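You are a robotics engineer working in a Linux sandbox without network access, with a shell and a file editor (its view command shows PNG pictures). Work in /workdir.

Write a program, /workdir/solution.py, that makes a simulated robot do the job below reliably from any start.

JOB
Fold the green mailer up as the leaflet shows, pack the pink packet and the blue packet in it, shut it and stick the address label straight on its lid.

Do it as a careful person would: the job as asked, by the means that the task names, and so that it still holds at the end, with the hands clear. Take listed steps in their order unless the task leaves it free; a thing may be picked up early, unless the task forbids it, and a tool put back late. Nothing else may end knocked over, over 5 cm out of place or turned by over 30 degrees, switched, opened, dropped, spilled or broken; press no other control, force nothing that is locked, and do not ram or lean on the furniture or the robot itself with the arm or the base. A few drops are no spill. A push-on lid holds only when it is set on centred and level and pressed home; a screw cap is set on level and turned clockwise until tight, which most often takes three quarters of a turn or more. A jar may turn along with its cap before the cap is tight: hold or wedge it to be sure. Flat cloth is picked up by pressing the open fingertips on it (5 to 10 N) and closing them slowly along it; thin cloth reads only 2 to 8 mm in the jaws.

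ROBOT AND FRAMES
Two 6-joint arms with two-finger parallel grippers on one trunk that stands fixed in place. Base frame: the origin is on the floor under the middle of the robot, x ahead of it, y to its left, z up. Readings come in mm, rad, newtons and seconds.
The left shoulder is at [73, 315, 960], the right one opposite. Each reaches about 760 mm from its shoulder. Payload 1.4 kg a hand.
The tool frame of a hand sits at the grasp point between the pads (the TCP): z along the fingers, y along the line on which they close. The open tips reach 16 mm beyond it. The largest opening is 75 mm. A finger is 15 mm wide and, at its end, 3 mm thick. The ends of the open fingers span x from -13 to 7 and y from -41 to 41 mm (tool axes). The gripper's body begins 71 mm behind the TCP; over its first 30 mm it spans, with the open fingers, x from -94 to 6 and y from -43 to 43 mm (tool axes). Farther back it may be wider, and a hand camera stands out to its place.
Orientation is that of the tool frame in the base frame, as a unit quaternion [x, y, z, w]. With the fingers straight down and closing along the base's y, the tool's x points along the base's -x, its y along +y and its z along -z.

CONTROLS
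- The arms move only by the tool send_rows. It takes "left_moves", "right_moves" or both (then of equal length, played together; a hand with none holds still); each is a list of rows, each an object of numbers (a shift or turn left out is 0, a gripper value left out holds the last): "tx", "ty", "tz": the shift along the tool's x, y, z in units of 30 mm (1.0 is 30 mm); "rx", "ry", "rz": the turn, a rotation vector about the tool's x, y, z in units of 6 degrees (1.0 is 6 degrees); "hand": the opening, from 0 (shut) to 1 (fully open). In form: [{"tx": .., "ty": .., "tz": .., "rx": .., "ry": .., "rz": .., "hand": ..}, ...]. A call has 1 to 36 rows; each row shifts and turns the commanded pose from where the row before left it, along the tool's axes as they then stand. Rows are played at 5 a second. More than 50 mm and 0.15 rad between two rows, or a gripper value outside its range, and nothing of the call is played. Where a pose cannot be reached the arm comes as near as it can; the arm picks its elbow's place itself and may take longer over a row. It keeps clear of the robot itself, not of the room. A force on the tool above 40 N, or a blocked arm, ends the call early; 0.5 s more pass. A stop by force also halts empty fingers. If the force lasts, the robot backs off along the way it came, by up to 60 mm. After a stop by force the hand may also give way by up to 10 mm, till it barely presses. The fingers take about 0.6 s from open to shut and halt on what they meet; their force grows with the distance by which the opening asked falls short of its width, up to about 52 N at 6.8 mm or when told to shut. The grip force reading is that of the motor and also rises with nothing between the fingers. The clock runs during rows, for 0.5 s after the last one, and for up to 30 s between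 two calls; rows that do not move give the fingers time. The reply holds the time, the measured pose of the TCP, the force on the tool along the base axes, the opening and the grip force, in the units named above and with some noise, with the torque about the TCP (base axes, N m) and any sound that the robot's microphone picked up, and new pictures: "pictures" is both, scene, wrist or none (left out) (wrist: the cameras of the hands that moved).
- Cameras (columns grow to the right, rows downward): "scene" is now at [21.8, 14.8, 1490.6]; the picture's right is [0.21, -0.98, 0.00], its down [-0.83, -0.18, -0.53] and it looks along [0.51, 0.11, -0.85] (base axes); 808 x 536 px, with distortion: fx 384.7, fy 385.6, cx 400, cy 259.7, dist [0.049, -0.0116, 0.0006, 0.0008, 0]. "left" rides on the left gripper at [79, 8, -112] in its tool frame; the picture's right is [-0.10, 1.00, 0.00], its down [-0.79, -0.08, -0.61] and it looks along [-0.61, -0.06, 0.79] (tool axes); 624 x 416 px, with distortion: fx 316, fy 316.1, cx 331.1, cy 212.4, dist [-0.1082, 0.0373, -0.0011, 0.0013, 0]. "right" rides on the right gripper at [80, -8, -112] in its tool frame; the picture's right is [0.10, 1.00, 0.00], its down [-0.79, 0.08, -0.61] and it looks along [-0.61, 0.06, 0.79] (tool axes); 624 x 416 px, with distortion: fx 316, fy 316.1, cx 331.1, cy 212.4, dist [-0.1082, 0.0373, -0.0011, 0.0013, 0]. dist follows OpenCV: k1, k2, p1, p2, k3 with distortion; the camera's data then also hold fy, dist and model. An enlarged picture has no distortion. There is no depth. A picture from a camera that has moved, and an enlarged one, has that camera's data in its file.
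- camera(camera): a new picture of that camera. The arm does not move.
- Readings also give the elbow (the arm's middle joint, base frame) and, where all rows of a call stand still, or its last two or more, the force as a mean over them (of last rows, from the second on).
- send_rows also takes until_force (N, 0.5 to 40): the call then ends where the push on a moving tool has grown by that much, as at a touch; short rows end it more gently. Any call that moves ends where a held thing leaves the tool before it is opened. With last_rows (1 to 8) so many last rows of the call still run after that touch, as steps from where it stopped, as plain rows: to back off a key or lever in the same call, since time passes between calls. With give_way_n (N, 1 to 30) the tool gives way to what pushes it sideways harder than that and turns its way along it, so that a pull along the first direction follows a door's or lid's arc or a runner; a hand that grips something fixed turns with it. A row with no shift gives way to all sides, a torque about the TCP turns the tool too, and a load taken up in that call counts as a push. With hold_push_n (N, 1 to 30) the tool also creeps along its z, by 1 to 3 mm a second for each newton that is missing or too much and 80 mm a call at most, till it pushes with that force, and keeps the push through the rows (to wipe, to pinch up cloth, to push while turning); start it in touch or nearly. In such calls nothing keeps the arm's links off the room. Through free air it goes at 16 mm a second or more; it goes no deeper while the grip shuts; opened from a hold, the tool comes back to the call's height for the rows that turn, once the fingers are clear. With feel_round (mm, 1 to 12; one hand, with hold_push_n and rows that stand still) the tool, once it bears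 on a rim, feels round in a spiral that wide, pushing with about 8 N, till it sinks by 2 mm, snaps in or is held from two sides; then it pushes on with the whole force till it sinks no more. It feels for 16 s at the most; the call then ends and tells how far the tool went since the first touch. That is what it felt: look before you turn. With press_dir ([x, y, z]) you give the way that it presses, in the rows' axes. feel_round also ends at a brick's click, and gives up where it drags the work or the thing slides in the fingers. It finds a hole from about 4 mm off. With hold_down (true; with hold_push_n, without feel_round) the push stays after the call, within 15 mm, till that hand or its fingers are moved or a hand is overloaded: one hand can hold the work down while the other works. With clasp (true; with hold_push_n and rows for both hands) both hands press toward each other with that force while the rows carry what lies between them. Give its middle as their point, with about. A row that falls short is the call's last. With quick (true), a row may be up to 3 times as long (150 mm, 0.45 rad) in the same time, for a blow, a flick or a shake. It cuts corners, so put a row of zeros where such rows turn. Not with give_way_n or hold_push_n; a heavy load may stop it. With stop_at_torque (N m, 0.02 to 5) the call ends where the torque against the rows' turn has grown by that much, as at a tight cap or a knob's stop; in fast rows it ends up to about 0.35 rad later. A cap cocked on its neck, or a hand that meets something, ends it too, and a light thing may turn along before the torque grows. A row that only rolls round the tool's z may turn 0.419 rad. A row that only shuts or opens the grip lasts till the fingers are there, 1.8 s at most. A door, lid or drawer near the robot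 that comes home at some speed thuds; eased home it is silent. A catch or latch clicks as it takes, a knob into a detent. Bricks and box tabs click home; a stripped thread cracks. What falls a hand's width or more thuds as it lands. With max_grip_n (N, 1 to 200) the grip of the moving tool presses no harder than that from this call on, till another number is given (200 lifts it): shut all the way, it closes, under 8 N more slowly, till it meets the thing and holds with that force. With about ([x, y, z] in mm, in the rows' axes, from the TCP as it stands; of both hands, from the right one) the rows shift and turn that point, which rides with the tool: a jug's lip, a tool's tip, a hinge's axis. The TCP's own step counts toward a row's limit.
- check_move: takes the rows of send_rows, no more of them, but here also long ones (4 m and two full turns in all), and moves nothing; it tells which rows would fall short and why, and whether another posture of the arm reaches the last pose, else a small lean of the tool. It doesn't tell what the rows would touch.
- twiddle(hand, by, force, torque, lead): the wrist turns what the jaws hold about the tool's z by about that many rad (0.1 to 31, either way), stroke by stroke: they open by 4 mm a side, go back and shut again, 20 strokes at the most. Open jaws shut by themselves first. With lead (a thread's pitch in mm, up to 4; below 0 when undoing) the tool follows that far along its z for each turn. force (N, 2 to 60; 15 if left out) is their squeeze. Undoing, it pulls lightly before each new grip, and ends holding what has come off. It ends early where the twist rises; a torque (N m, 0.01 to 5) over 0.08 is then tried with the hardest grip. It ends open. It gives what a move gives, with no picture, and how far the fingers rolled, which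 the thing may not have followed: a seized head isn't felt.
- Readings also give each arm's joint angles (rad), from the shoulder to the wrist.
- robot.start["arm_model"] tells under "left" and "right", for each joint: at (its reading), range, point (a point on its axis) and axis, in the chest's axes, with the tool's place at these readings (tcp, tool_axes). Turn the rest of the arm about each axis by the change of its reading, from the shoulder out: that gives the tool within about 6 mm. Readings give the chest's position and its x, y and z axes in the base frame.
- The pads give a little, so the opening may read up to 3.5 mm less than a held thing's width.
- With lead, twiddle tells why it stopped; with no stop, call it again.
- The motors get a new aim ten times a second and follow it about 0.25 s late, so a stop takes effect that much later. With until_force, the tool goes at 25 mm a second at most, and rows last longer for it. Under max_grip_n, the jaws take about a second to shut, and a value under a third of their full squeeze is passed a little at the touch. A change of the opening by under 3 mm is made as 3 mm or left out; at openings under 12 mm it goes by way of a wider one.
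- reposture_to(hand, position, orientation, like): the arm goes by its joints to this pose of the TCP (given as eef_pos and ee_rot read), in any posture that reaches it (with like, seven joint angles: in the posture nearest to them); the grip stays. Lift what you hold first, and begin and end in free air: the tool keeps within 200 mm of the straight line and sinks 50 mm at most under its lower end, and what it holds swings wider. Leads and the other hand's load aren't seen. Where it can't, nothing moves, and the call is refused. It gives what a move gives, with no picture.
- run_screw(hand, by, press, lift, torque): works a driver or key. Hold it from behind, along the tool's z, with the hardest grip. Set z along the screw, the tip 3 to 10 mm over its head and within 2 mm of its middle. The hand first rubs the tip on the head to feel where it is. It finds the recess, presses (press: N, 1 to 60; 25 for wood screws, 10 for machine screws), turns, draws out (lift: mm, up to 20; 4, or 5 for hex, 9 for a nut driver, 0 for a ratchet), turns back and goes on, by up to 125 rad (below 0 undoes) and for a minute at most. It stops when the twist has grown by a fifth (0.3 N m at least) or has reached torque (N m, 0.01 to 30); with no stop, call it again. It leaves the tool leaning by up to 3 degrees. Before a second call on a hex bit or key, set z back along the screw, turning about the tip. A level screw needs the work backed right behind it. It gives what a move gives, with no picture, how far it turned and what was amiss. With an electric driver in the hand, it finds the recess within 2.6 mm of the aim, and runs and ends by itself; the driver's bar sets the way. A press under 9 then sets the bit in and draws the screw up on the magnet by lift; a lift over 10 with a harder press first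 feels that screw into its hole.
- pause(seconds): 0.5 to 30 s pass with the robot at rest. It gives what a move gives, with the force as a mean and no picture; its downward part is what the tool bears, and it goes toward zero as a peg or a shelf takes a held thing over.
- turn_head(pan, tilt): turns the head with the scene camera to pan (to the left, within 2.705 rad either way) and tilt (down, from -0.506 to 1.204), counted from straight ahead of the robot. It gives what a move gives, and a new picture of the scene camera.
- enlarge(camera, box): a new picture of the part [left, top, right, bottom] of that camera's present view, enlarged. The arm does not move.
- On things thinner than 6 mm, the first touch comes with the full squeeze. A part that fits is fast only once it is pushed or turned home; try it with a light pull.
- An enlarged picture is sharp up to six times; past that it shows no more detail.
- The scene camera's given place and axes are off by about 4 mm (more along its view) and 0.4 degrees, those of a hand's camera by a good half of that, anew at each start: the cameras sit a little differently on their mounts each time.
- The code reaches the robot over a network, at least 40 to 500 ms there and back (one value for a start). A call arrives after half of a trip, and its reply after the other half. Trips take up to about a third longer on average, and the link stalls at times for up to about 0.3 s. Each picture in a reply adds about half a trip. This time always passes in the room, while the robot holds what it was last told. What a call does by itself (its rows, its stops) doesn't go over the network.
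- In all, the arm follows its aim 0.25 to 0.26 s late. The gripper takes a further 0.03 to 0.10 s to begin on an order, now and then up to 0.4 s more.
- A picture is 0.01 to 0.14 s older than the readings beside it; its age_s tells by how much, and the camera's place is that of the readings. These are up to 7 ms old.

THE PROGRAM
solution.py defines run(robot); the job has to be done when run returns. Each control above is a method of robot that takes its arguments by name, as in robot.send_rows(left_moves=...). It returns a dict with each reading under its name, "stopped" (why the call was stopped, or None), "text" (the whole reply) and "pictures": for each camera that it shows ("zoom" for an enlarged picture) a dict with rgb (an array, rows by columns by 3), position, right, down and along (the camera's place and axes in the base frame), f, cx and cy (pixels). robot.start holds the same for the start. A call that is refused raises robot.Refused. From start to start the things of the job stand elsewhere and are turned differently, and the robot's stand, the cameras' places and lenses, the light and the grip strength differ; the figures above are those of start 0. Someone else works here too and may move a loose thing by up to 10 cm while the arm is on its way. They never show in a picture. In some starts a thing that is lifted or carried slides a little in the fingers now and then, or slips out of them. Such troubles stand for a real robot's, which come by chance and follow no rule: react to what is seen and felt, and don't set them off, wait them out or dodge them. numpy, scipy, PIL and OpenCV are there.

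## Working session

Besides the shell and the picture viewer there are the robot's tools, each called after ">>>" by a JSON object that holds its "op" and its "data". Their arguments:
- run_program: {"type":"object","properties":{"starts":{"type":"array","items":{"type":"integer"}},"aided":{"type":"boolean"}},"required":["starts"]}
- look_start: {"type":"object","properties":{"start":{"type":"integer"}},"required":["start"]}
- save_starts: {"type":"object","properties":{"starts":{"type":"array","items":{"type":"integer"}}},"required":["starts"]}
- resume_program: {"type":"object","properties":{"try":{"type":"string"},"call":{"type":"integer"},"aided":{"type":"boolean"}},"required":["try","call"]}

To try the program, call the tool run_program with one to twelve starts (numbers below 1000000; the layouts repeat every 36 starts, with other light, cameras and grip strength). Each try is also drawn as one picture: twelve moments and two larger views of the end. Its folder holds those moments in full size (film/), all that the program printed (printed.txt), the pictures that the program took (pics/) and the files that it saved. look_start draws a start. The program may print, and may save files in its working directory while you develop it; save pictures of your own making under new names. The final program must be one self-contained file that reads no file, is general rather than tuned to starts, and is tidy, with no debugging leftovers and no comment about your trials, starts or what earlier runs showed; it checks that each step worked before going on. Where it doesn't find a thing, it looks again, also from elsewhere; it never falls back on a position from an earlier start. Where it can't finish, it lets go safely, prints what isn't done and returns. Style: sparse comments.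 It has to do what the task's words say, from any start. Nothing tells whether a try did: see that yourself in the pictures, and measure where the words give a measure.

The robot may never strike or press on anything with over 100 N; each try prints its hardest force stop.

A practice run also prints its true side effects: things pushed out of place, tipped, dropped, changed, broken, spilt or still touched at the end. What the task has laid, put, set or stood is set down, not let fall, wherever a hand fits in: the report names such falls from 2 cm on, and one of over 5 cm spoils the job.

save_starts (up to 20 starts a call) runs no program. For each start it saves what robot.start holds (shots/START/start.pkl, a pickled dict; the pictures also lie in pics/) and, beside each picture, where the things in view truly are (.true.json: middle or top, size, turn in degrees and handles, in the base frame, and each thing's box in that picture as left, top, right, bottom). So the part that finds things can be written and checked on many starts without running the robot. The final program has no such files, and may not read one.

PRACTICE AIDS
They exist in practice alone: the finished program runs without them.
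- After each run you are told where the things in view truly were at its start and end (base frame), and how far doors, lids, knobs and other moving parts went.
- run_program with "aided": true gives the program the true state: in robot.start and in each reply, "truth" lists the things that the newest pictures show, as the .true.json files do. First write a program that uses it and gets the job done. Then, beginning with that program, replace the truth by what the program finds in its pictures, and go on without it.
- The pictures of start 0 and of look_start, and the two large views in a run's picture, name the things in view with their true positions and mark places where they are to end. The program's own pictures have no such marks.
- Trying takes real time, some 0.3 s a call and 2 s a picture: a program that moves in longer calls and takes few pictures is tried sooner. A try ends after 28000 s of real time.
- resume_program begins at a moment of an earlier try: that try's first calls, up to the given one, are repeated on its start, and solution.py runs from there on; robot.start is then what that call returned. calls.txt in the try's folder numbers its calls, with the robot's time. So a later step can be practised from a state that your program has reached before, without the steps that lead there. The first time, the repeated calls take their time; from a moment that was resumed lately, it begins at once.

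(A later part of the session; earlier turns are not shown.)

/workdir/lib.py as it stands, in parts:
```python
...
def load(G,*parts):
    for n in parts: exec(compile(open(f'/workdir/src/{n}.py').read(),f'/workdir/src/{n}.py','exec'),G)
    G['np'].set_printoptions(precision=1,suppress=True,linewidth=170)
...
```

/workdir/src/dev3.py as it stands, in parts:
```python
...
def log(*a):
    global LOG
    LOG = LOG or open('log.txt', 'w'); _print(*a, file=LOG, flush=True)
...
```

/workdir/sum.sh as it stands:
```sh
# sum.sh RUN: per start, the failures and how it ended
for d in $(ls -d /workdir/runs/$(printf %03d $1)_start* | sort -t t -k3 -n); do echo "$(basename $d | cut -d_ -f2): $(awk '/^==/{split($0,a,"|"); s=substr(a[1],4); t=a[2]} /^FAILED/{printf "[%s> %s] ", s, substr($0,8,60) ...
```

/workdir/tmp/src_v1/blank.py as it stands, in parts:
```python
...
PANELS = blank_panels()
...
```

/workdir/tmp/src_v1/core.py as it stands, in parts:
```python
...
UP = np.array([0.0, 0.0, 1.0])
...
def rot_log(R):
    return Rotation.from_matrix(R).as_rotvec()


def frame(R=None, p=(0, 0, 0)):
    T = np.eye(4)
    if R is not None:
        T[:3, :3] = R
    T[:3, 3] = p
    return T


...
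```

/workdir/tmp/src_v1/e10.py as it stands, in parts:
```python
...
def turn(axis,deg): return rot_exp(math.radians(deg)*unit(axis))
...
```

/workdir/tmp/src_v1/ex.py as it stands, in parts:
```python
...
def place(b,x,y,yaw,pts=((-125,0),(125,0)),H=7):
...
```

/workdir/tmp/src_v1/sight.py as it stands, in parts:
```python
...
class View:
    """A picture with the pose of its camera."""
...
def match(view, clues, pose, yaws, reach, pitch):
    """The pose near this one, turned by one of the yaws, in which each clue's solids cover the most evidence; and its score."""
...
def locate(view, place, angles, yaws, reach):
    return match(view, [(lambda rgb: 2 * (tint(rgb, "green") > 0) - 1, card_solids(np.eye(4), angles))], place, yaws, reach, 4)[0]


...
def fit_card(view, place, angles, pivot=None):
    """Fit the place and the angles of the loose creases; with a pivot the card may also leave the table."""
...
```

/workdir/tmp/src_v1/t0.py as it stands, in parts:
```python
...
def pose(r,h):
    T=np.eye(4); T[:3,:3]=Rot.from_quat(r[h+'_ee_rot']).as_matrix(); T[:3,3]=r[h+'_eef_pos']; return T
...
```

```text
truly, at the end (base frame, mm): green mailer middle [390.0, -9.0, 742.0], turned -90.0 degrees; pink packet middle [367.0, 291.0, 749.0], turned -114.0 degrees; green mailer inside top [394.0, -9.0, 743.0], turned -90.0 degrees; blue packet middle [596.0, 221.0, 749.0], turned 99.0 degrees; address label middle [543.0, -362.0, 815.0], turned -86.0 degrees; green mailer left front ear middle [301.0, 102.0, 742.0], turned to 0.0 degrees (shut 90.0, open 0.0); green mailer left outer wall middle [390.0, 111.0, 742.0], turned to 0.0 degrees (shut 90.0, open 0.0); green mailer left wall top middle [390.0, 146.0, 742.0], turned to -0.0 degrees (shut 90.0, open 0.0);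 green mailer left inner wall middle [390.0, 181.0, 742.0], turned to -0.0 degrees (shut 90.0, open 0.0); green mailer front wall middle [300.0, -9.0, 742.0], turned to -0.0 degrees (shut 90.0, open 0.0); green mailer left back ear middle [479.0, 103.0, 742.0], turned to -0.0 degrees (shut 90.0, open 0.0); green mailer back wall middle [481.0, -8.0, 742.0], turned to -0.1 degrees (shut 90.0, open 0.0); green mailer right front ear middle [301.0, -120.0, 742.0], turned to -0.0 degrees (shut 90.0, open 0.0); green mailer left lid wing middle [570.0, 92.0, 742.0], turned to -0.0 degrees (shut 90.0, open 0.0); green mailer right outer wall middle [390.0, -129.0, 742.0], turned to 0.0 degrees (shut 90.0, open 0.0); green mailer lid middle [569.0, -8.0, 742.0], turned to 0.0 degrees (shut 90.0, open 0.0)
truly, parts that move: green mailer right front ear turns from 90 (shut) to 0 (open) degrees: -0 at the start, -0 to -0 on the way, -0 at the end; green mailer left front ear turns from 90 (shut) to 0 (open) degrees: 0 at the start, 0 to 0 on the way, 0 at the end; green mailer right outer wall turns from 90 (shut) to 0 (open) degrees: 0 at the start, 0 to 0 on the way, 0 at the end; green mailer right wall top turns from 90 (shut) to 0 (open) degrees: -0 at the start, -0 to -0 on the way, -0 at the end; green mailer left wall top turns from 90 (shut) to 0 (open) degrees: -0 at the start, -0 to -0 on the way, -0 at the end; green mailer left outer wall turns from 90 (shut) to 0 (open) degrees: 0 at the start, 0 to 0 on the way, 0 at the end; green mailer right inner wall turns from 90 (shut) to 0 (open) degrees: -0 at the start, -0 to -0 on the way, -0 at the end; green mailer left inner wall turns from 90 (shut) to 0 (open) degrees: -0 at the start, -0 to -0 on the way, -0 at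 the end

start 386: the program ran to its end; ended at 1425 s after 653 calls; force stops 0; side effects: none; picture: runs/102_start386/film.png
truly, at the start (base frame, mm): green mailer middle [477.0, -65.0, 741.0], turned -118.0 degrees; pink packet middle [556.0, 313.0, 749.0], turned 113.0 degrees; green mailer inside top [481.0, -67.0, 743.0], turned -118.0 degrees; blue packet middle [649.0, 197.0, 749.0], turned -134.0 degrees; address label middle [544.0, -396.0, 815.0], turned -82.0 degrees; teal swab middle [514.0, -557.0, 755.0], turned -4.0 degrees; green mailer right inner wall middle [388.0, -232.0, 741.0], turned to 0.0 degrees (shut 90.0, open 0.0); teal swab middle [513.0, -582.0, 755.0], turned -4.0 degrees; oil stained swab middle [511.0, -607.0, 755.0], turned -4.0 degrees; teal swab middle [509.0, -632.0, 755.0], turned -4.0 degrees; green mailer right wall top middle [404.0, -202.0, 741.0], turned to 0.0 degrees (shut 90.0, open 0.0); swab rest middle [509.0, -632.0, 747.0], turned -94.0 degrees; teal swab middle [507.0, -656.0, 755.0], turned -4.0 degrees; label feeder middle [581.0, -391.0, 777.0], turned -82.0 degrees; teal swab middle [506.0, -681.0, 755.0], turned -4.0 degrees; green mailer right outer wall middle [421.0, -171.0, 741.0], turned to -0.0 degrees (shut 90.0, open 0.0)
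truly, at the end (base frame, mm): green mailer middle [420.0, 30.0, 741.0], turned -84.0 degrees; pink packet middle [556.0, 313.0, 749.0], turned 113.0 degrees; green mailer inside top [424.0, 30.0, 743.0], turned -84.0 degrees; blue packet middle [656.0, 376.0, 749.0], turned 176.0 degrees; address label middle [544.0, -396.0, 815.0], turned -82.0 degrees; green mailer left wall top middle [407.0, 158.0, 794.0], turned to 12.1 degrees (shut 90.0, open 0.0); green mailer left inner wall middle [409.0, 135.0, 816.0], turned to 77.4 degrees (shut 90.0, open 0.0); teal swab middle [514.0, -557.0, 755.0], turned -4.0 degrees; green mailer left lid wing middle [495.0, 139.0, 855.0], turned to -0.0 degrees (shut 90.0, open 0.0); label feeder middle [581.0, -391.0, 777.0], turned -82.0 degrees; teal swab middle [513.0, -582.0, 755.0], turned -4.0 degrees; oil stained swab middle [511.0, -607.0, 755.0], turned -4.0 degrees; green mailer left outer wall middle [409.0, 137.0, 766.0], turned to 51.5 degrees (shut 90.0, open 0.0); teal swab middle [509.0, -632.0, 755.0], turned -4.0 degrees; green mailer left front ear middle [379.0, 112.0, 771.0], turned to 87.4 degrees (shut 90.0, open 0.0); swab rest middle [509.0, -632.0, 747.0], turned -94.0 degrees
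truly, parts that move: green mailer right inner wall turns from 90 (shut) to 0 (open) degrees: 0 at the start, 0 to 106.9 on the way, 99.2 at the end; green mailer right wall top turns from 90 (shut) to 0 (open) degrees: 0 at the start, 0 to 98.3 on the way, 80 at the end; green mailer right outer wall turns from 90 (shut) to 0 (open) degrees: -0 at the start, -0.8 to 90.4 on the way, 89.6 at the end; green mailer right front ear turns from 90 (shut) to 0 (open) degrees: -0 at the start, -68.4 to 144.2 on the way, 89.5 at the end; green mailer right back ear turns from 90 (shut) to 0 (open) degrees: 0 at the start, -51.1 to 136.9 on the way, 89.5 at the end; green mailer back wall turns from 90 (shut) to 0 (open) degrees: -0 at the start, -0 to 161.7 on the way, 90.7 at the end; green mailer left back ear turns from 90 (shut) to 0 (open) degrees: 0 at the start, -76.2 to 142.5 on the way, 87.4 at the end; green mailer left outer wall turns from 90 (shut) to 0 (open) degrees: -0 at the start, -0 to 90.4 on the way, 51.5 at the end

start 387: the program ran to its end; ended at 2036 s after 881 calls; force stops 0; side effects: none; picture: runs/102_start387/film.png
truly, at the start (base frame, mm): green mailer middle [535.0, -111.0, 742.0], turned 85.0 degrees; pink packet middle [475.0, 291.0, 749.0], turned 174.0 degrees; green mailer inside top [531.0, -111.0, 743.0], turned 85.0 degrees; blue packet middle [516.0, 187.0, 749.0], turned -34.0 degrees; address label middle [389.0, -369.0, 815.0], turned -124.0 degrees; green mailer left lid wing middle [346.0, -194.0, 742.0], turned to -0.0 degrees (shut 90.0, open 0.0); green mailer left back ear middle [436.0, -213.0, 742.0], turned to -0.0 degrees (shut 90.0, open 0.0); green mailer right lid wing middle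 [365.0, 6.0, 742.0], turned to -0.0 degrees (shut 90.0, open 0.0); green mailer lid middle [356.0, -94.0, 742.0], turned to -0.0 degrees (shut 90.0, open 0.0); green mailer back wall middle [445.0, -102.0, 742.0], turned to -0.0 degrees (shut 90.0, open 0.0); green mailer tuck flap middle [271.0, -86.0, 741.0], turned to 0.0 degrees (shut 90.0, open 0.0); green mailer right back ear middle [456.0, 8.0, 742.0], turned to -0.0 degrees (shut 90.0, open 0.0); label feeder middle [419.0, -390.0, 777.0], turned -124.0 degrees; green mailer left outer wall middle [524.0, -230.0, 742.0], turned to -0.0 degrees (shut 90.0, open 0.0); green mailer left wall top middle [520.0, -265.0, 742.0], turned to -0.0 degrees (shut 90.0, open 0.0); green mailer left inner wall middle [517.0, -299.0, 742.0], turned to -0.0 degrees (shut 90.0, open 0.0)
truly, at the end (base frame, mm): green mailer middle [374.0, -122.0, 741.0], turned -79.0 degrees; blue packet middle [369.0, -93.0, 752.0], turned 10.0 degrees; address label middle [378.0, -140.0, 804.0], turned -79.0 degrees; label feeder middle [419.0, -390.0, 777.0], turned -124.0 degrees; green mailer right wall top middle [391.0, -205.0, 805.0], turned to 88.0 degrees (shut 90.0, open 0.0); teal swab middle [421.0, -560.0, 755.0], turned -5.0 degrees; green mailer right outer wall middle [391.0, -209.0, 773.0], turned to 89.6 degrees (shut 90.0, open 0.0); teal swab middle [419.0, -585.0, 755.0], turned -5.0 degrees; green mailer right lid wing middle [390.0, -195.0, 779.0], turned to 95.0 degrees (shut 90.0, open 0.0); green mailer right inner wall middle [390.0, -202.0, 774.0], turned to 91.3 degrees (shut 90.0, open 0.0); oil stained swab middle [417.0, -610.0, 755.0], turned -5.0 degrees; teal swab middle [415.0, -635.0, 755.0], turned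 -5.0 degrees; swab rest middle [415.0, -635.0, 747.0], turned -95.0 degrees; green mailer lid middle [375.0, -122.0, 802.0], turned to 91.3 degrees (shut 90.0, open 0.0); green mailer front wall middle [316.0, -133.0, 773.0], turned to 89.4 degrees (shut 90.0, open 0.0); teal swab middle [413.0, -660.0, 755.0], turned -5.0 degrees
truly, parts that move: green mailer left lid wing turns from 90 (shut) to 0 (open) degrees: -0 at the start, -1 to 139.1 on the way, 98.2 at the end; green mailer left back ear turns from 90 (shut) to 0 (open) degrees: -0 at the start, -77.7 to 143.7 on the way, 89.5 at the end; green mailer right lid wing turns from 90 (shut) to 0 (open) degrees: -0 at the start, -0 to 172 on the way, 95 at the end; green mailer lid turns from 90 (shut) to 0 (open) degrees: -0 at the start, -51.1 to 91.5 on the way, 91.3 at the end; green mailer back wall turns from 90 (shut) to 0 (open) degrees: -0 at the start, -0 to 162.2 on the way, 91 at the end; green mailer tuck flap turns from 90 (shut) to 0 (open) degrees: 0 at the start, 0 to 115.6 on the way, 88.3 at the end; green mailer right back ear turns from 90 (shut) to 0 (open) degrees: -0 at the start, -44.7 to 138.6 on the way, 89.5 at the end; green mailer left outer wall turns from 90 (shut) to 0 (open) degrees: -0 at the start, -0 to 90.4 on the way, 89.6 at the end

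start 388: the program ran to its end; ended at 1630 s after 834 calls; force stops 0; side effects: none; picture: runs/102_start388/film.png
truly, at the start (base frame, mm): green mailer middle [376.0, 46.0, 741.0], turned -101.0 degrees; pink packet middle [546.0, 224.0, 749.0], turned 124.0 degrees; green mailer inside top [380.0, 45.0, 743.0], turned -101.0 degrees; blue packet middle [393.0, 351.0, 749.0], turned -81.0 degrees; address label middle [507.0, -321.0, 815.0], turned -119.0 degrees; green mailer right front ear middle [268.0, -47.0, 741.0], turned to -0.0 degrees (shut 90.0, open 0.0); green mailer left front ear middle [309.0, 172.0, 741.0], turned to -0.0 degrees (shut 90.0, open 0.0); green mailer right outer wall middle [354.0, -72.0, 741.0], turned to -0.0 degrees (shut 90.0, open 0.0); green mailer left wall top middle [405.0, 198.0, 741.0], turned to 0.0 degrees (shut 90.0, open 0.0); green mailer right wall top middle [347.0, -106.0, 741.0], turned to 0.0 degrees (shut 90.0, open 0.0); green mailer left inner wall middle [411.0, 232.0, 741.0], turned to 0.0 degrees (shut 90.0, open 0.0); green mailer left outer wall middle [398.0, 164.0, 741.0], turned to -0.0 degrees (shut 90.0, open 0.0); green mailer right inner wall middle [341.0, -140.0, 741.0], turned to 0.0 degrees (shut 90.0, open 0.0); green mailer front wall middle [287.0, 63.0, 741.0], turned to 0.0 degrees (shut 90.0, open 0.0); green mailer right back ear middle [443.0, -80.0, 741.0], turned to 0.0 degrees (shut 90.0, open 0.0); green mailer left back ear middle [484.0, 139.0, 741.0], turned to 0.0 degrees (shut 90.0, open 0.0)
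truly, at the end (base frame, mm): green mailer middle [368.0, -210.0, 741.0], turned -78.0 degrees; blue packet middle [367.0, -184.0, 752.0], turned 11.0 degrees; address label middle [370.0, -225.0, 804.0], turned -77.0 degrees; green mailer right wall top middle [387.0, -293.0, 805.0], turned to 80.4 degrees (shut 90.0, open 0.0); green mailer right front ear middle [354.0, -300.0, 772.0], turned to 89.5 degrees (shut 90.0, open 0.0); green mailer right lid wing middle [385.0, -283.0, 779.0], turned to 94.7 degrees (shut 90.0, open 0.0); green mailer right outer wall middle [387.0, -296.0, 773.0], turned to 89.6 degrees (shut 90.0, open 0.0); green mailer right inner wall middle [386.0, -289.0, 775.0], turned to 98.9 degrees (shut 90.0, open 0.0); green mailer lid middle [369.0, -210.0, 802.0], turned to 91.3 degrees (shut 90.0, open 0.0); green mailer front wall middle [310.0, -222.0, 773.0], turned to 89.4 degrees (shut 90.0, open 0.0); green mailer tuck flap middle [313.0, -222.0, 772.0], turned to 88.3 degrees (shut 90.0, open 0.0); green mailer back wall middle [425.0, -197.0, 773.0], turned to 91.0 degrees (shut 90.0, open 0.0); label feeder middle [540.0, -339.0, 777.0], turned -119.0 degrees; teal swab middle [487.0, -567.0, 755.0], turned -1.0 degrees; green mailer left wall top middle [350.0, -126.0, 804.0], turned to 90.7 degrees (shut 90.0, open 0.0); teal swab middle [486.0, -592.0, 755.0], turned -1.0 degrees
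truly, parts that move: green mailer right front ear turns from 90 (shut) to 0 (open) degrees: -0 at the start, -68.3 to 142.4 on the way, 89.5 at the end; green mailer left front ear turns from 90 (shut) to 0 (open) degrees: -0 at the start, -68.3 to 143 on the way, 89.5 at the end; green mailer right outer wall turns from 90 (shut) to 0 (open) degrees: -0 at the start, -0.4 to 90.4 on the way, 89.6 at the end; green mailer left wall top turns from 90 (shut) to 0 (open) degrees: 0 at the start, -0.1 to 99.8 on the way, 90.7 at the end; green mailer right wall top turns from 90 (shut) to 0 (open) degrees: 0 at the start, -0.1 to 98.8 on the way, 80.4 at the end; green mailer left inner wall turns from 90 (shut) to 0 (open) degrees: 0 at the start, 0 to 123.9 on the way, 88.7 at the end; green mailer left outer wall turns from 90 (shut) to 0 (open) degrees: -0 at the start, -0 to 90.4 on the way, 89.6 at the end; green mailer right inner wall turns from 90 (shut) to 0 (open) degrees: 0 at the start, 0 to 108.9 on the way, 98.9 at the end

start 389: the program ran to its end; ended at 1690 s after 831 calls; force stops 0; side effects: none; picture: runs/102_start389/film.png
truly, at the start (base frame, mm): green mailer middle [466.0, -83.0, 741.0], turned -117.0 degrees; pink packet middle [374.0, 211.0, 749.0], turned -122.0 degrees; green mailer inside top [470.0, -85.0, 743.0], turned -117.0 degrees; blue packet middle [562.0, 274.0, 749.0], turned -114.0 degrees; address label middle [440.0, -447.0, 815.0], turned -71.0 degrees; green mailer left front ear middle [437.0, 56.0, 741.0], turned to -0.0 degrees (shut 90.0, open 0.0); green mailer front wall middle [386.0, -43.0, 741.0], turned to 0.0 degrees (shut 90.0, open 0.0); green mailer right front ear middle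 [336.0, -142.0, 741.0], turned to -0.0 degrees (shut 90.0, open 0.0); green mailer right wall top middle [396.0, -221.0, 741.0], turned to 0.0 degrees (shut 90.0, open 0.0); green mailer right outer wall middle [412.0, -190.0, 741.0], turned to -0.0 degrees (shut 90.0, open 0.0); green mailer left outer wall middle [520.0, 24.0, 741.0], turned to -0.0 degrees (shut 90.0, open 0.0); green mailer right inner wall middle [381.0, -252.0, 741.0], turned to 0.0 degrees (shut 90.0, open 0.0); green mailer left wall top middle [536.0, 55.0, 741.0], turned to 0.0 degrees (shut 90.0, open 0.0); green mailer left inner wall middle [552.0, 85.0, 741.0], turned to 0.0 degrees (shut 90.0, open 0.0); green mailer right back ear middle [496.0, -223.0, 741.0], turned to 0.0 degrees (shut 90.0, open 0.0); green mailer left back ear middle [596.0, -24.0, 741.0], turned to 0.0 degrees (shut 90.0, open 0.0)
truly, at the end (base frame, mm): green mailer middle [437.0, 5.0, 741.0], turned -74.0 degrees; blue packet middle [426.0, 33.0, 752.0], turned -166.0 degrees; address label middle [445.0, -13.0, 804.0], turned -74.0 degrees; label feeder middle [475.0, -435.0, 777.0], turned -71.0 degrees; teal swab middle [521.0, -553.0, 755.0], turned -4.0 degrees; teal swab middle [519.0, -578.0, 755.0], turned -4.0 degrees; oil stained swab middle [518.0, -603.0, 755.0], turned -4.0 degrees; teal swab middle [516.0, -627.0, 755.0], turned -4.0 degrees; swab rest middle [516.0, -627.0, 747.0], turned -94.0 degrees; green mailer left wall top middle [413.0, 87.0, 805.0], turned to 80.5 degrees (shut 90.0, open 0.0); teal swab middle [515.0, -652.0, 755.0], turned -4.0 degrees
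truly, parts that move: green mailer left front ear turns from 90 (shut) to 0 (open) degrees: -0 at the start, -69.5 to 141.1 on the way, 89.5 at the end; green mailer front wall turns from 90 (shut) to 0 (open) degrees: 0 at the start, 0 to 158.3 on the way, 89.4 at the end; green mailer right front ear turns from 90 (shut) to 0 (open) degrees: -0 at the start, -69.5 to 143.6 on the way, 89.5 at the end; green mailer right wall top turns from 90 (shut) to 0 (open) degrees: 0 at the start, 0 to 99 on the way, 87.3 at the end; green mailer right outer wall turns from 90 (shut) to 0 (open) degrees: -0 at the start, -0.7 to 90.4 on the way, 89.6 at the end; green mailer left outer wall turns from 90 (shut) to 0 (open) degrees: -0 at the start, -0 to 90.4 on the way, 89.6 at the end; green mailer right inner wall turns from 90 (shut) to 0 (open) degrees: 0 at the start, 0 to 110.4 on the way, 92.1 at the end; green mailer left wall top turns from 90 (shut) to 0 (open) degrees: 0 at the start, -0.1 to 93.4 on the way, 80.5 at the end

start 391: the program ran to its end; ended at 1819 s after 803 calls; force stops 1, the hardest at 40 N; side effects: none; picture: runs/102_start391/film.png
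truly, at the start (base frame, mm): green mailer middle [408.0, 77.0, 741.0], turned -127.0 degrees; pink packet middle [470.0, 357.0, 749.0], turned 62.0 degrees; green mailer inside top [412.0, 75.0, 743.0], turned -127.0 degrees; blue packet middle [572.0, 190.0, 752.0], turned -88.0 degrees; address label middle [465.0, -357.0, 815.0], turned -72.0 degrees; green mailer right inner wall middle [295.0, -74.0, 741.0], turned to 0.0 degrees (shut 90.0, open 0.0); green mailer right wall top middle [315.0, -47.0, 741.0], turned to 0.0 degrees (shut 90.0, open 0.0); green mailer right outer wall middle [336.0, -19.0, 741.0], turned to 0.0 degrees (shut 90.0, open 0.0); green mailer right back ear middle [413.0, -65.0, 741.0], turned to 0.0 degrees (shut 90.0, open 0.0); green mailer right front ear middle [270.0, 42.0, 742.0], turned to -0.0 degrees (shut 90.0, open 0.0); green mailer right lid wing middle [492.0, -111.0, 741.0], turned to 0.0 degrees (shut 90.0, open 0.0); green mailer back wall middle [481.0, 23.0, 741.0], turned to 0.0 degrees (shut 90.0, open 0.0); green mailer front wall middle [336.0, 131.0, 742.0], turned to -0.0 degrees (shut 90.0, open 0.0); green mailer lid middle [552.0, -30.0, 741.0], turned to -0.0 degrees (shut 90.0, open 0.0); label feeder middle [501.0, -346.0, 777.0], turned -72.0 degrees; green mailer tuck flap middle [620.0, -82.0, 741.0], turned to -0.0 degrees (shut 90.0, open 0.0)
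truly, at the end (base frame, mm): green mailer middle [411.0, -7.0, 741.0], turned -73.0 degrees; blue packet middle [396.0, 25.0, 752.0], turned 7.0 degrees; address label middle [414.0, -19.0, 804.0], turned -73.0 degrees; label feeder middle [501.0, -346.0, 777.0], turned -72.0 degrees; teal swab middle [468.0, -505.0, 755.0], turned -6.0 degrees; teal swab middle [465.0, -529.0, 755.0], turned -6.0 degrees; oil stained swab middle [462.0, -554.0, 755.0], turned -6.0 degrees; teal swab middle [460.0, -579.0, 755.0], turned -6.0 degrees; swab rest middle [460.0, -579.0, 747.0], turned -96.0 degrees; teal swab middle [457.0, -604.0, 755.0], turned -6.0 degrees; teal swab middle [454.0, -629.0, 755.0], turned -6.0 degrees; teal swab middle [451.0, -654.0, 755.0], turned -6.0 degrees; green mailer right wall top middle [435.0, -88.0, 805.0], turned to 88.3 degrees (shut 90.0, open 0.0); green mailer left wall top middle [386.0, 75.0, 805.0], turned to 79.9 degrees (shut 90.0, open 0.0)
truly, parts that move: green mailer right inner wall turns from 90 (shut) to 0 (open) degrees: 0 at the start, 0 to 107.5 on the way, 91.1 at the end; green mailer right wall top turns from 90 (shut) to 0 (open) degrees: 0 at the start, -0.1 to 99.3 on the way, 88.3 at the end; green mailer right outer wall turns from 90 (shut) to 0 (open) degrees: 0 at the start, 0 to 90.4 on the way, 89.6 at the end; green mailer right back ear turns from 90 (shut) to 0 (open) degrees: 0 at the start, -49.5 to 139.2 on the way, 89.5 at the end; green mailer right front ear turns from 90 (shut) to 0 (open) degrees: -0 at the start, -66.7 to 142.3 on the way, 89.5 at the end; green mailer right lid wing turns from 90 (shut) to 0 (open) degrees: 0 at the start, 0 to 172 on the way, 95.8 at the end; green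 mailer back wall turns from 90 (shut) to 0 (open) degrees: 0 at the start, 0 to 161.5 on the way, 91 at the end; green mailer front wall turns from 90 (shut) to 0 (open) degrees: -0 at the start, -0 to 157.4 on the way, 89.4 at the end

start 392: the program ran to its end; ended at 1235 s after 600 calls; force stops 2, the hardest at 40 N; side effects: none; picture: runs/102_start392/film.png
truly, at the start (base frame, mm): green mailer middle [431.0, -192.0, 742.0], turned 30.0 degrees; pink packet middle [280.0, 202.0, 749.0], turned -103.0 degrees; green mailer inside top [429.0, -189.0, 743.0], turned 30.0 degrees; blue packet middle [328.0, 321.0, 749.0], turned 37.0 degrees; address label middle [401.0, -422.0, 815.0], turned -69.0 degrees; green mailer left outer wall middle [327.0, -252.0, 742.0], turned to -0.0 degrees (shut 90.0, open 0.0); green mailer tuck flap middle [298.0, 37.0, 741.0], turned to 0.0 degrees (shut 90.0, open 0.0); green mailer left wall top middle [297.0, -270.0, 742.0], turned to -0.0 degrees (shut 90.0, open 0.0); green mailer left back ear middle [290.0, -171.0, 742.0], turned to -0.0 degrees (shut 90.0, open 0.0); green mailer left inner wall middle [267.0, -287.0, 742.0], turned to -0.0 degrees (shut 90.0, open 0.0); green mailer left front ear middle [379.0, -325.0, 742.0], turned to -0.0 degrees (shut 90.0, open 0.0); green mailer lid middle [341.0, -37.0, 742.0], turned to -0.0 degrees (shut 90.0, open 0.0); green mailer back wall middle [385.0, -114.0, 742.0], turned to -0.0 degrees (shut 90.0, open 0.0); green mailer left lid wing middle [254.0, -87.0, 742.0], turned to -0.0 degrees (shut 90.0, open 0.0); green mailer front wall middle [476.0, -270.0, 742.0], turned to -0.0 degrees (shut 90.0, open 0.0); green mailer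 right lid wing middle [427.0, 14.0, 742.0], turned to -0.0 degrees (shut 90.0, open 0.0)
truly, at the end (base frame, mm): green mailer middle [406.0, 60.0, 741.0], turned -73.0 degrees; pink packet middle [262.0, 193.0, 749.0], turned -84.0 degrees; green mailer inside top [410.0, 61.0, 743.0], turned -73.0 degrees; blue packet middle [328.0, 321.0, 749.0], turned 37.0 degrees; address label middle [401.0, -422.0, 815.0], turned -69.0 degrees; label feeder middle [436.0, -409.0, 777.0], turned -69.0 degrees; green mailer left lid wing middle [467.0, 183.0, 853.0], turned to -0.5 degrees (shut 90.0, open 0.0); green mailer left inner wall middle [352.0, 241.0, 742.0], turned to -0.2 degrees (shut 90.0, open 0.0); green mailer left wall top middle [362.0, 208.0, 742.0], turned to -0.3 degrees (shut 90.0, open 0.0); green mailer left front ear middle [349.0, 133.0, 772.0], turned to 87.1 degrees (shut 90.0, open 0.0); green mailer left back ear middle [413.0, 154.0, 773.0], turned to 81.7 degrees (shut 90.0, open 0.0); teal swab middle [418.0, -602.0, 755.0], turned -2.0 degrees; green mailer left outer wall middle [372.0, 175.0, 742.0], turned to 0.5 degrees (shut 90.0, open 0.0); green mailer tuck flap middle [541.0, 100.0, 923.0], turned to 0.0 degrees (shut 90.0, open 0.0); teal swab middle [417.0, -627.0, 755.0], turned -2.0 degrees; green mailer lid middle [496.0, 87.0, 852.0], turned to -32.1 degrees (shut 90.0, open 0.0)
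truly, parts that move: green mailer left outer wall turns from 90 (shut) to 0 (open) degrees: -0 at the start, -0.2 to 4.2 on the way, 0.5 at the end; green mailer tuck flap turns from 90 (shut) to 0 (open) degrees: 0 at the start, 0 to 0 on the way, 0 at the end; green mailer left wall top turns from 90 (shut) to 0 (open) degrees: -0 at the start, -0.3 to -0 on the way, -0.3 at the end; green mailer left back ear turns from 90 (shut) to 0 (open) degrees: -0 at the start, -75.7 to 140.7 on the way, 81.7 at the end; green mailer left inner wall turns from 90 (shut) to 0 (open) degrees: -0 at the start, -0.2 to 0.1 on the way, -0.2 at the end; green mailer left front ear turns from 90 (shut) to 0 (open) degrees: -0 at the start, -65.9 to 151.2 on the way, 87.1 at the end; green mailer lid turns from 90 (shut) to 0 (open) degrees: -0 at the start, -50.2 to 0.4 on the way, -32.1 at the end; green mailer back wall turns from 90 (shut) to 0 (open) degrees: -0 at the start, -0 to 161.6 on the way, 88.1 at the end
```

```bash
cd /workdir; sh sum.sh 102 | cut -c1-220; echo; tail -25 runs/102_start385/log.txt | cut -c1-220
```

```text
start115: DONE t 1636.0 real 3111 cpu 82 @25 rub the label down  call 776 t 1593.5 real 3048 cpu 82
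start362: [1 lay the blank out > the pink packet is not in the fingers] [2 lay the blank out > there is no room to carry the pink packet] DONE t 1572.5 real 2999 cpu 81 @26 rub the label down  call 737 t 1538.8 real 2953
start382: [3 raise the front wall > the right arm was stopped on its way] [4 raise the front wall > the right arm was stopped on its way] [5 raise the front wall > a hand was stopped] [14 lock the right side > BREAK in s
start383: [12 lock the right side > BREAK before squeeze] [16 lock the left side > BREAK in seating] DONE t 1790.8 real 3310 cpu 81 @27 rub the label down  call 809 t 1749.9 real 3242 cpu 81
start384: [4 raise the back wall > a hand was stopped] [12 lock the right side > BREAK in seating] [14 lock the left side > BREAK before squeeze] [15 lock the left side > the card does not follow the hand] [16 lock the l
start385: CRASH Traceback (most recent call last): @0 find the things  call 1 t 0.0 real 2 cpu 1
start386: [11 lock the right side > BREAK in seating] [13 lock the left side > BREAK before squeeze] [14 lock the left side > the card does not follow the hand] [15 lock the left side > a side wall does not close] [16 lo
start387: [11 lock the right side > BREAK before squeeze] [12 lock the right side > a side wall does not close] [15 lock the left side > BREAK in seating] DONE t 2030.2 real 3596 cpu 102 @26 rub the label down  call 871 
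start388: [11 lock the right side > BREAK in seating] [13 lock the left side > BREAK before squeeze] DONE t 1625.9 real 3030 cpu 97 @25 rub the label down  call 823 t 1582.7 real 2966 cpu 96
start389: [11 lock the right side > BREAK before squeeze] [12 lock the right side > a side wall does not close] [15 lock the left side > BREAK in seating] DONE t 1685.6 real 3083 cpu 78 @26 rub the label down  call 821 t
start391: [11 lock the right side > BREAK before squeeze] [14 lock the left side > BREAK in seating] DONE t 1813.1 real 3337 cpu 67 @25 rub the label down  call 793 t 1776.2 real 3280 cpu 67
start392: [11 lock the right side > BREAK in seating] [12 lock the right side > a hand was stopped] [13 lock the right side > a hand was stopped] [14 lock the right side > the tabs of a side wall did not click] [15 lock 

     sight s007 97 2 13.2 4.2
CRASH Traceback (most recent call last):
  File "solution.py", line 2487, in run
    b.work(); log('DONE t',b.reply.get('t'),'real %.0f cpu %.0f'%(time.time()-T0,time.process_time())); b.snap('done'); log(*[n+' '+where(n) for n in('address label','pink packet','blue packet')])
    ~~~~~~^^
  File "solution.py", line 2363, in work
    action()
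    ~~~~~~^^
  File "solution.py", line 1236, in calibrate
    seen += self.sighting(self.hand_view(arm), arm)
            ~~~~~~~~~~~~~^^^^^^^^^^^^^^^^^^^^^^^^^^
  File "solution.py", line 1219, in sighting
    fit = fit_card(view, locate(view, self.place, self.angles, (-8, -4, 0, 4, 8), 80), self.angles, pivot)
  File "solution.py", line 775, in fit_card
    offsets, pixel = view.edges(points, normals, reach)
                     ~~~~~~~~~~^^^^^^^^^^^^^^^^^^^^^^^^
  File "solution.py", line 682, in edges
    green = tint(self.sample(points[:, None] + (normals * pixel[:, None])[:, None] * steps[:, None]), "green")
                 ~~~~~~~~~~~^^^^^^^^^^^^^^^^^^^^^^^^^^^^^^^^^^^^^^^^^^^^^^^^^^^^^^^^^^^^^^^^^^^^^^^^
  File "solution.py", line 659, in sample
    return cv2.remap(self.rgb, self.project(points), None, cv2.INTER_LINEAR, borderValue=[np.nan] * 3)
           ~~~~~~~~~^^^^^^^^^^^^^^^^^^^^^^^^^^^^^^^^^^^^^^^^^^^^^^^^^^^^^^^^^^^^^^^^^^^^^^^^^^^^^^^^^^
cv2.error: OpenCV(4.12.0) /io/opencv/modules/imgproc/src/imgwarp.cpp:1703: error: (-215:Assertion failed) !_map1.empty() in function 'remap'
```

```bash
cd /workdir && sed -n 1,150p src/sight.py; head -20 runs/102_start385/log.txt | cut -c1-160; ls runs/102_start385/pics | tail -4
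```

```text
def tint(rgb, colour):
    """Above zero where a pixel has the colour."""
    r, g, b = np.moveaxis(rgb, -1, 0)
    excess, least = {"green": (g - np.maximum(r, b), 0.11), "blue": (b - np.maximum(r, g), 0.16),
                     "pink": (np.minimum((r + b) / 2 - g, r - b), 0.13)}[colour]
    return excess / ((r + g + b) / 3 + 15) - least


class Chart:
    """A level grid of points, to which pictures are mapped."""

    def __init__(self, low, high, pitch, height=TABLE):
        self.low, self.pitch, self.height = np.array(low[:2], float), pitch, height
        x, y = np.meshgrid(*(np.arange(a, b, pitch) for a, b in zip(self.low, high)))
        self.points = np.dstack([x, y, np.full(x.shape, height)])

    def cells(self, points):
        return (np.asarray(points)[..., :2] - self.low) / self.pitch

    def shadow(self, solids, eye):
        """The cells that these convex solids hide from the eye."""
        mask = np.zeros(self.points.shape[:2], np.uint8)
        for points in solids:
            cast = eye + (points - eye) * (self.height - eye[2]) / np.minimum(points[:, 2:] - eye[2], -1)
            cv2.fillConvexPoly(mask, cv2.convexHull((8 * self.cells(cast)).astype(np.int32)), 1, shift=3)
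        return mask > 0

    def patches(self, mask, least):
        """The points of each connected patch of at least that area, the largest first."""
        _, index = cv2.connectedComponents(mask.astype(np.uint8), connectivity=4)
        areas = np.bincount(index.ravel()) * self.pitch ** 2
        return [self.points[index == i, :2].astype(np.float32) for i in np.argsort(-areas) if i and areas[i] > least]


class View:
    """A picture with the pose of its camera."""

    def __init__(self, picture, correction):
        axes = Rotation.from_matrix(np.transpose([picture[axis] for axis in ("right", "down", "along")])).as_matrix()
        self.pose = correction @ frame(axes, picture["position"])
        self.eye = self.pose[:3, 3]
        self.focus, self.centre = np.array([picture["f"], picture.get("fy", picture["f"])]), (picture["cx"], picture["cy"])
        self.lens = picture.get("dist", np.zeros(5))
        self.rgb = cv2.GaussianBlur(np.float32(picture["rgb"]), (0, 0), 0.7)

    def project(self, points):
        local = apply(inverse(self.pose), points)
        x, y = np.moveaxis(np.clip(local[..., :2] / np.maximum(local[..., 2:], 1), -1.5, 1.5), -1, 0)
        r, (k1, k2, p1, p2) = x * x + y * y, self.lens[:4]
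        scale = 1 + r * (k1 + k2 * r) + 2 * (p1 * y + p2 * x)
        return np.float32(np.stack([x * scale + p2 * r, y * scale + p1 * r], -1) * self.focus + self.centre)

    def sample(self, points):
        """The colours at a grid of points; not a number where they are hidden or out of view."""
        return cv2.remap(self.rgb, self.project(points), None, cv2.INTER_LINEAR, borderValue=[np.nan] * 3)

    def covered(self, solids):
        mask = np.zeros(self.rgb.shape[:2], np.uint8)
        for points in solids:
            if ((points - self.eye) @ self.pose[:3, 2]).min() > 30:
                cv2.fillConvexPoly(mask, cv2.convexHull(self.project(points).astype(np.int32)), 1)
        return cv2.dilate(mask, np.ones((11, 11))) > 0

    def hide(self, solids):
        self.rgb[self.covered(solids)] = np.nan

    @cached_property
    def green(self):
        return tint(self.rgb, "green") > 0

    def pixel_size(self, points):
        return (points - self.eye) @ self.pose[:3, 2] / self.focus[0]

    def edges(self, points, normals, reach):
        """How far along each normal the green ends, sought within `reach` steps, and the length of a step there."""
        pixel = np.maximum(self.pixel_size(points), 0.8)
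        steps = np.arange(-reach, reach + 1.0)
        green = tint(self.sample(points[:, None] + (normals * pixel[:, None])[:, None] * steps[:, None]), "green")
        inner, outer = green[:, :-1], green[:, 1:]
        found = np.where((inner > 0) & (outer <= 0), steps[:-1] + inner / np.maximum(inner - outer, 1e-6), np.inf)
        return found[np.arange(len(found)), np.abs(found).argmin(1)] * pixel, pixel


def panel_rim(name):
    """Points round a panel, the way out at each, and whether the edge is a cut one."""
    outline = np.array(PANELS[name][3], np.float32)
    sense = np.sign(cv2.contourArea(outline, True))
    rim = [(*point, *unit([q[1] - p[1], p[0] - q[0]]) * sense)
           for p, q in zip(outline, np.roll(outline, -1, 0)) for point in strung(p, q, 4.5)[1:-1]]
    points, out = np.hsplit(np.array(rim), 2)
    cut = [all(cv2.pointPolygonTest(np.float32(panel[3]), tuple(p), False) < 0 for panel in PANELS.values()) for p in points + out]
    return np.c_[points, np.zeros(len(rim))], np.c_[out, np.zeros(len(rim))], np.array(cut)


RIMS = {name: panel_rim(name) for name in PANELS}
BOUNDS = {name: ConvexHull(panel[3]).equations for name, panel in PANELS.items()}


def hangs_from(name, crease):
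    return name is not None and (name == crease or hangs_from(PANELS[name][0], crease))


def card_solids(place, angles):
    return [apply(place @ T, [(u, v, CARD / 2) for u, v in PANELS[name][3]]) for name, T in folded(angles).items()]


def first_hit(eye, points, poses):
    """Where the ray to each point meets the card, as a share of the way to the point."""
    nearest = np.full(len(points), np.inf)
    for name, T in poses.items():
        start = apply(inverse(T), eye)
        rays = apply(inverse(T), points) - start
        share = (CARD * (start[2] > 0) - start[2]) / rays[:, 2]
        inside = ((start + share[:, None] * rays)[:, :2] @ BOUNDS[name][:, :2].T + BOUNDS[name][:, 2]).max(1) < 0.3
        nearest = np.where(inside & (share > 0), np.minimum(nearest, share), nearest)
    return nearest


def contour(eye, place, angles):
    """Where the eye sees the green of the card end: the points, their normals and their panels' numbers."""
    poses, rows = {name: place @ T for name, T in folded(angles).items()}, []
    for number, (name, T) in enumerate(poses.items()):
        points, out, cut = RIMS[name]
        points, out = apply(T, points + CARD * UP * (apply(inverse(T), eye)[2] > 0)), out @ T[:3, :3].T
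        rays = unit(points - eye)
        across = np.cross(rays, np.cross(T[:3, 2], out))
        normals = unit(across)
        facing = (normals * out).sum(1) * (np.linalg.norm(across, axis=1) > 0.5)
        brown = cut & ((rays * out).sum(1) < -0.7)
        rows.append(np.c_[points, normals * np.sign(facing)[:, None], brown, np.full(len(cut), number)][np.abs(facing) > 0.06])
    rows = np.concatenate(rows)
    behind = first_hit(eye, rows[:, :3] + 3.5 * rows[:, 3:6], poses)
    rows = rows[np.isinf(behind) | ((rows[:, 6] > 0) & (behind > 1.01))]
    return rows[:, :3], rows[:, 3:6], rows[:, 7].astype(int)


def match(view, clues, pose, yaws, reach, pitch):
    """The pose near this one, turned by one of the yaws, in which each clue's solids cover the most evidence; and its score."""
    corners = apply(pose, np.concatenate([solid for _, solids in clues for solid in solids]))
    middle, radius = pose[:3, 3], np.linalg.norm(corners - pose[:3, 3], axis=1).max() + np.ptp(corners[:, 2])
    wide, close = (Chart(middle - r, middle + r, pitch, middle[2]) for r in (radius + reach, radius))
    colours = view.sample(wide.points)
    seen = [cv2.GaussianBlur(np.float32(evidence(colours)) * np.isfinite(colours[..., 0]), (0, 0), 1.5) for evidence, _ in clues]
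    found = []
    for yaw in yaws:
        turned = tipped(middle, UP, yaw) @ pose
        masks = np.float32([close.shadow([apply(turned, solid) for solid in solids], view.eye) for _, solids in clues])
        _, score, _, cell = cv2.minMaxLoc(sum(cv2.matchTemplate(*pair, cv2.TM_CCORR) for pair in zip(seen, masks)))
        found.append((score, shifted(turned, [*(pitch * np.array(cell) - reach), 0]), score / masks.sum()))
    return max(found, key=lambda f: f[0])[1:]
== 0 find the things | call 1 t 0.0 real 2 cpu 1
  look s000 340 0 [391, -9, 740] -90 true [390, -9, 742] -90 
  find s001 pink [366, 291, 749] 67 1.55 true [367, 291, 749] -114
  find s002 blue [596, 221, 749] 97 1.55 true [596, 221, 749] 99
  find s003 label [546, -363, 815] -83 1.21 true [543, -362, 815] -86
     sight s004 340 0 1.2 0.1
     sight s005 177 0 10.5 3.4
     sight s006 182 1 12.0 2.1
     sight s007 97 2 13.2 4.2
CRASH Traceback (most recent call last):
  File "solution.py", line 2487, in run
    b.work(); log('DONE t',b.reply.get('t'),'real %.0f cpu %.0f'%(time.time()-T0,time.process_time())); b.snap('done'); log(*[n+' '+where(n) for n in('address l
    ~~~~~~^^
  File "solution.py", line 2363, in work
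    action()
    ~~~~~~^^
  File "solution.py", line 1236, in calibrate
    seen += self.sighting(self.hand_view(arm), arm)
            ~~~~~~~~~~~~~^^^^^^^^^^^^^^^^^^^^^^^^^^
  File "solution.py", line 1219, in sighting
028_left.json
028_left.png
030_scene.json
030_scene.png
```

```bash
cd /workdir && sed -n 150,162p src/sight.py; cat lib.py | head -30; cat > tmp/t385.py <<'E'
import sys,json; sys.path.insert(0,'/workdir')
from lib import load
load(globals(),*'core blank shape plan sight mover survey'.split())
np.set_printoptions(precision=2,suppress=True)
p=json.load(open('runs/102_start385/pics/028_left.json')); p['rgb']=cv2.imread('runs/102_start385/pics/028_left.png')[:,:,::-1]
v=View(p,np.eye(4)); place=frame(turn(UP,-90),[391,-9,740]); A=dict.fromkeys(PANELS,0.0)
print(v.eye,v.pose[:3,2])
T=locate(v,place,A,(-8,-4,0,4,8),80); print(T)
_c=contour
def contour(e,pl,a):
    r=_c(e,pl,a); print(len(r[0]),pl[:3,3],np.degrees(rot_log(pl[:3,:3]@place[:3,:3].T))); return r
F=fit_card(v,T,A,v.eye+130*v.pose[:3,2]); print(F.agreed,F.missed)
E
python3 tmp/t385.py 2>&1 | tail -22
```

```text
    return max(found, key=lambda f: f[0])[1:]


def locate(view, place, angles, yaws, reach):
    return match(view, [(lambda rgb: 2 * (tint(rgb, "green") > 0) - 1, card_solids(np.eye(4), angles))], place, yaws, reach, 4)[0]


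# `agreed` and `missed` count the visible points of the contour that do and do not lie on an edge in the picture;
# `stray` is the green area (cm2) that the fit leaves unexplained.
Fit = namedtuple("Fit", "place angles information agreed missed stray")


def fit_card(view, place, angles, pivot=None):
import os,sys,json,glob,pickle,time
def load(G,*parts):
    for n in parts: exec(compile(open(f'/workdir/src/{n}.py').read(),f'/workdir/src/{n}.py','exec'),G)
    G['np'].set_printoptions(precision=1,suppress=True,linewidth=170)
def truth(i):
    o={}
    for f in glob.glob(f'/workdir/shots/{i%36}/pics/*.true.json'):
        d=json.load(open(f))
        for t in (d if isinstance(d,list) else d.get('things',d)): o[t['name']]=t
    return o
def pic(f):
    import cv2
    d=json.load(open(f[:-4]+'.json')); d['rgb']=cv2.imread(f)[:,:,::-1]; return d
[223.2 157.4 929.3] [ 0.78 -0.23 -0.58]
[[  0.07   1.     0.   331.  ]
 [ -1.     0.07   0.   -13.  ]
 [  0.     0.     1.   740.  ]
 [  0.     0.     0.     1.  ]]
320 [331. -13. 740.] [0. 0. 4.]
284 [314.56 -22.91 759.03] [ 6.08  2.91 10.21]
282 [308.03 -26.48 765.34] [ 7.26  3.43 11.85]
283 [307.12 -26.14 765.12] [ 7.    3.32 11.57]
287 [310.13 -23.82 760.23] [ 5.69  2.59 10.43]
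295 [313.12 -20.56 755.79] [4.49 1.94 9.18]
310 [318.26 -17.53 749.52] [3.34 1.11 8.04]
317 [321.94 -15.36 744.4 ] [2.8  0.42 7.27]
322 [324.62 -13.22 739.52] [ 2.39 -0.3   6.43]
322 [325.36 -12.95 738.57] [ 2.38 -0.41  6.32]
61 131
```

View /workdir/runs/102_start385/pics/028_left.png

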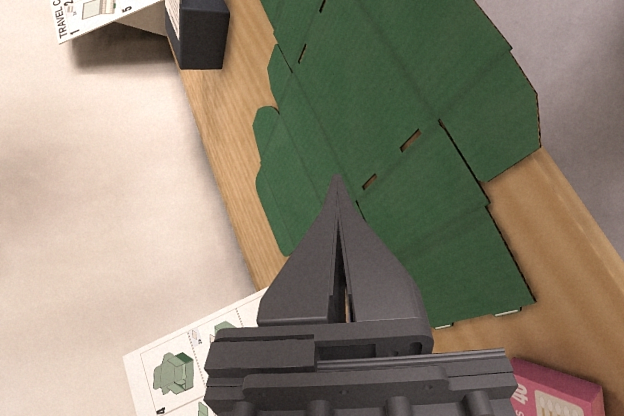

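```bash
cd /workdir && for s in 382 383 388 391 392; do echo "--- $s"; awk '/BREAK in seating/{f=1} f{print} /^== .*(bend|pack)/{if(f)exit}' runs/102_start$s/log.txt | grep -v "^     " | cut -c1-200 | head -60; done
```

```text
--- 382
FAILED BREAK in seating
* s084 failed [398, 92, 741] -80 Lbe=83 Lfe=83 Ri=100 Rt=80 open [0.0, 9.3]
  look s085 330 21 [402, 91, 740] -80 true [398, 92, 741] -80 Lbe=83 Lfe=83 lid=-33
== 15 bend the left side up | call 531 t 1204.4 real 2099 cpu 80
--- 383
FAILED BREAK in seating
* s081 failed [401, -130, 741] -84 Li=100 Lt=80 open [9.3, 0.0]
  look s082 351 8 [404, -134, 740] -84 true [401, -130, 741] -84 lid=-33(-37)
== 17 pack the pink packet | call 568 t 1236.5 real 2181 cpu 66
--- 388
FAILED BREAK in seating
* s069 failed [428, 92, 741] -116 Lbe=83 Lfe=84 Ri=100 Rt=80 open [0.0, 9.4]
  look s070 383 8 [431, 91, 740] -116 true [428, 92, 741] -116 Lbe=83 Lfe=84(87)
== 12 bend the left side up | call 473 t 942.2 real 1683 cpu 75
--- 391
FAILED BREAK in seating
* s072 failed [424, 52, 741] -86 Li=100 Lt=80 open [9.2, 0.0]
  look s073 333 3 [423, 49, 740] -86 true [424, 52, 741] -86 Li=100(90) Lt=80(90)
== 15 pack the pink packet | call 546 t 1226.6 real 2168 cpu 53
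--- 392
FAILED BREAK in seating
* s078 failed [398, 72, 741] -71 Lbe=82 Ri=103 Rt=77 back=85 open [0.0, 9.3]
  look s079 396 10 [392, 69, 740] -71 true [397, 72, 741] -71 Lbe=82 lid=-32
== 12 lock the right side | call 507 t 1057.2 real 1860 cpu 94
  plan take a side wall [19, -25, 20, 36, 0, 89] {}
  glance s080 288 5 [393, 69, 740] -71 true [397, 72, 741] -71 Lbe=82 Rbe=90(80) Rfe=90(80) Ri=102 Rt=77(89) back=85
!! 1079.5 heard: click, click | stopped in row 8 (left hand): the force on the tool passed its limit at 40 N (the readings are from after the stop); the commanded pose is now the measured one
FAILED a hand was stopped
* s081 failed [401, 68, 746] -71 tilt 3 Lbe=82 Ri=100 Rt=80 back=85 front=87 open [0.1, 8.8]
  look s082 400 6 [397, 65, 740] -71 true [401, 68, 741] -72 Lbe=82 lid=-32
== 13 lock the right side | call 526 t 1094.0 real 1917 cpu 96
  plan take a side wall [19, -25, 20, 36, -1, 89] {}
  glance s083 295 2 [397, 65, 740] -71 true [401, 68, 741] -72 Lbe=82 Rbe=90(80) Rfe=90(80) Ri=99 Rt=80(89)
!! 1116.3 stopped in row 8 (left hand): the force on the tool passed its limit at 40 N (the readings are from after the stop); the commanded pose is now the measured one
FAILED a hand was stopped
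* s084 failed [405, 63, 746] -72 tilt 3 Lbe=82 Ri=102 Rt=79 open [0.0, 8.8]
  look s085 404 5 [400, 59, 740] -72 true [405, 62, 741] -73 Lbe=82 lid=-32
== 14 lock the right side | call 545 t 1130.7 real 1973 cpu 98
  plan take a side wall [19, -25, 21, 36, -1, 89] {}
  glance s086 298 1 [400, 59, 740] -72 true [405, 62, 741] -73 Lbe=82 Rbe=90(80) Rfe=90(80) Ri=100 Rt=79(89)
  seat 18 [-1. -3. -2.] [ 0.  1. 18.]
  seat 23 [ 0. -3. -1.] [-1. -0. 23.]
  seat 27 [ 2. -2.  3.] [-1.  2. 25.]
  seat 30 [ 2. -3.  4.] [ 0.  2. 27.]
FAILED the tabs of a side wall did not click
* s087 failed [405, 62, 741] -73 Lbe=82 open [0.0, 19.2]
  look s088 405 5 [400, 59, 740] -73 true [405, 62, 741] -73 Lbe=82 lid=-32
== 15 lock the right side | call 573 t 1181.3 real 2076 cpu 100
  plan take a side wall [19, -25, 11, 41, 2, 90] {}
  glance s089 291 8 [400, 59, 740] -73 true [405, 62, 741] -73 Lbe=82 Rbe=90(80) Rfe=90(80) Ri=89(102)
  seat 18 [-3. -2. -2.] [-2.  1. 18.]
  seat 23 [ 0. -1.  0.] [-1.  0. 23.]
  seat 27 [ 1. -0.  5.] [-1.  1. 26.]
FF 1211.6 22 [ 1.  0. 22.] 29 [ 0.  1. 29.] ['lock_side', 'lock_side']
  seat 30 [ 2. -1.  5.] [ 0.  1. 29.]
FAILED the tabs of a side wall did not click
* s090 failed [406, 60, 741] -73 Lbe=82 open [0.0, 19.3]
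  look s091 405 5 [401, 57, 740] -73 true [406, 60, 741] -73 Lbe=82 lid=-32
GAVE UP five tries to lock the right side have failed
```

```bash
cd /workdir && for d in runs/102_start*; do echo -n "${d#*start}: "; python3 - $d <<'E'
import sys,re,collections
m=collections.OrderedDict(); step=''
for l in open(sys.argv[1]+'/log.txt'):
    if l.startswith('=='): step=l.split('|')[0][3:].strip()
    if l.startswith('FF'):
        a=re.match(r'FF \S+ (\d+) \[.*?\] (\d+) \[.*?\] (.*)',l); k=step.replace(' the','')+'/'+eval(a[3])[-1]
        v=max((int(a[1]),'L'),(int(a[2]),'R')); m[k]=max(m.get(k,(0,'')),v)
print('; '.join(f'{k} {v[1]}{v[0]}' for k,v in m.items() if v[0]>29))
E
done
```

```text
115: 
362: 
382: 5 raise front wall/travel L35; 17 lock left side/settle L31
383: 
384: 
385: 
386: 
387: 
388: 14 lock left side/lock_side L30
389: 12 lock right side/settle R33; 12 lock right side/lock_side R31
391: 
392: 
```

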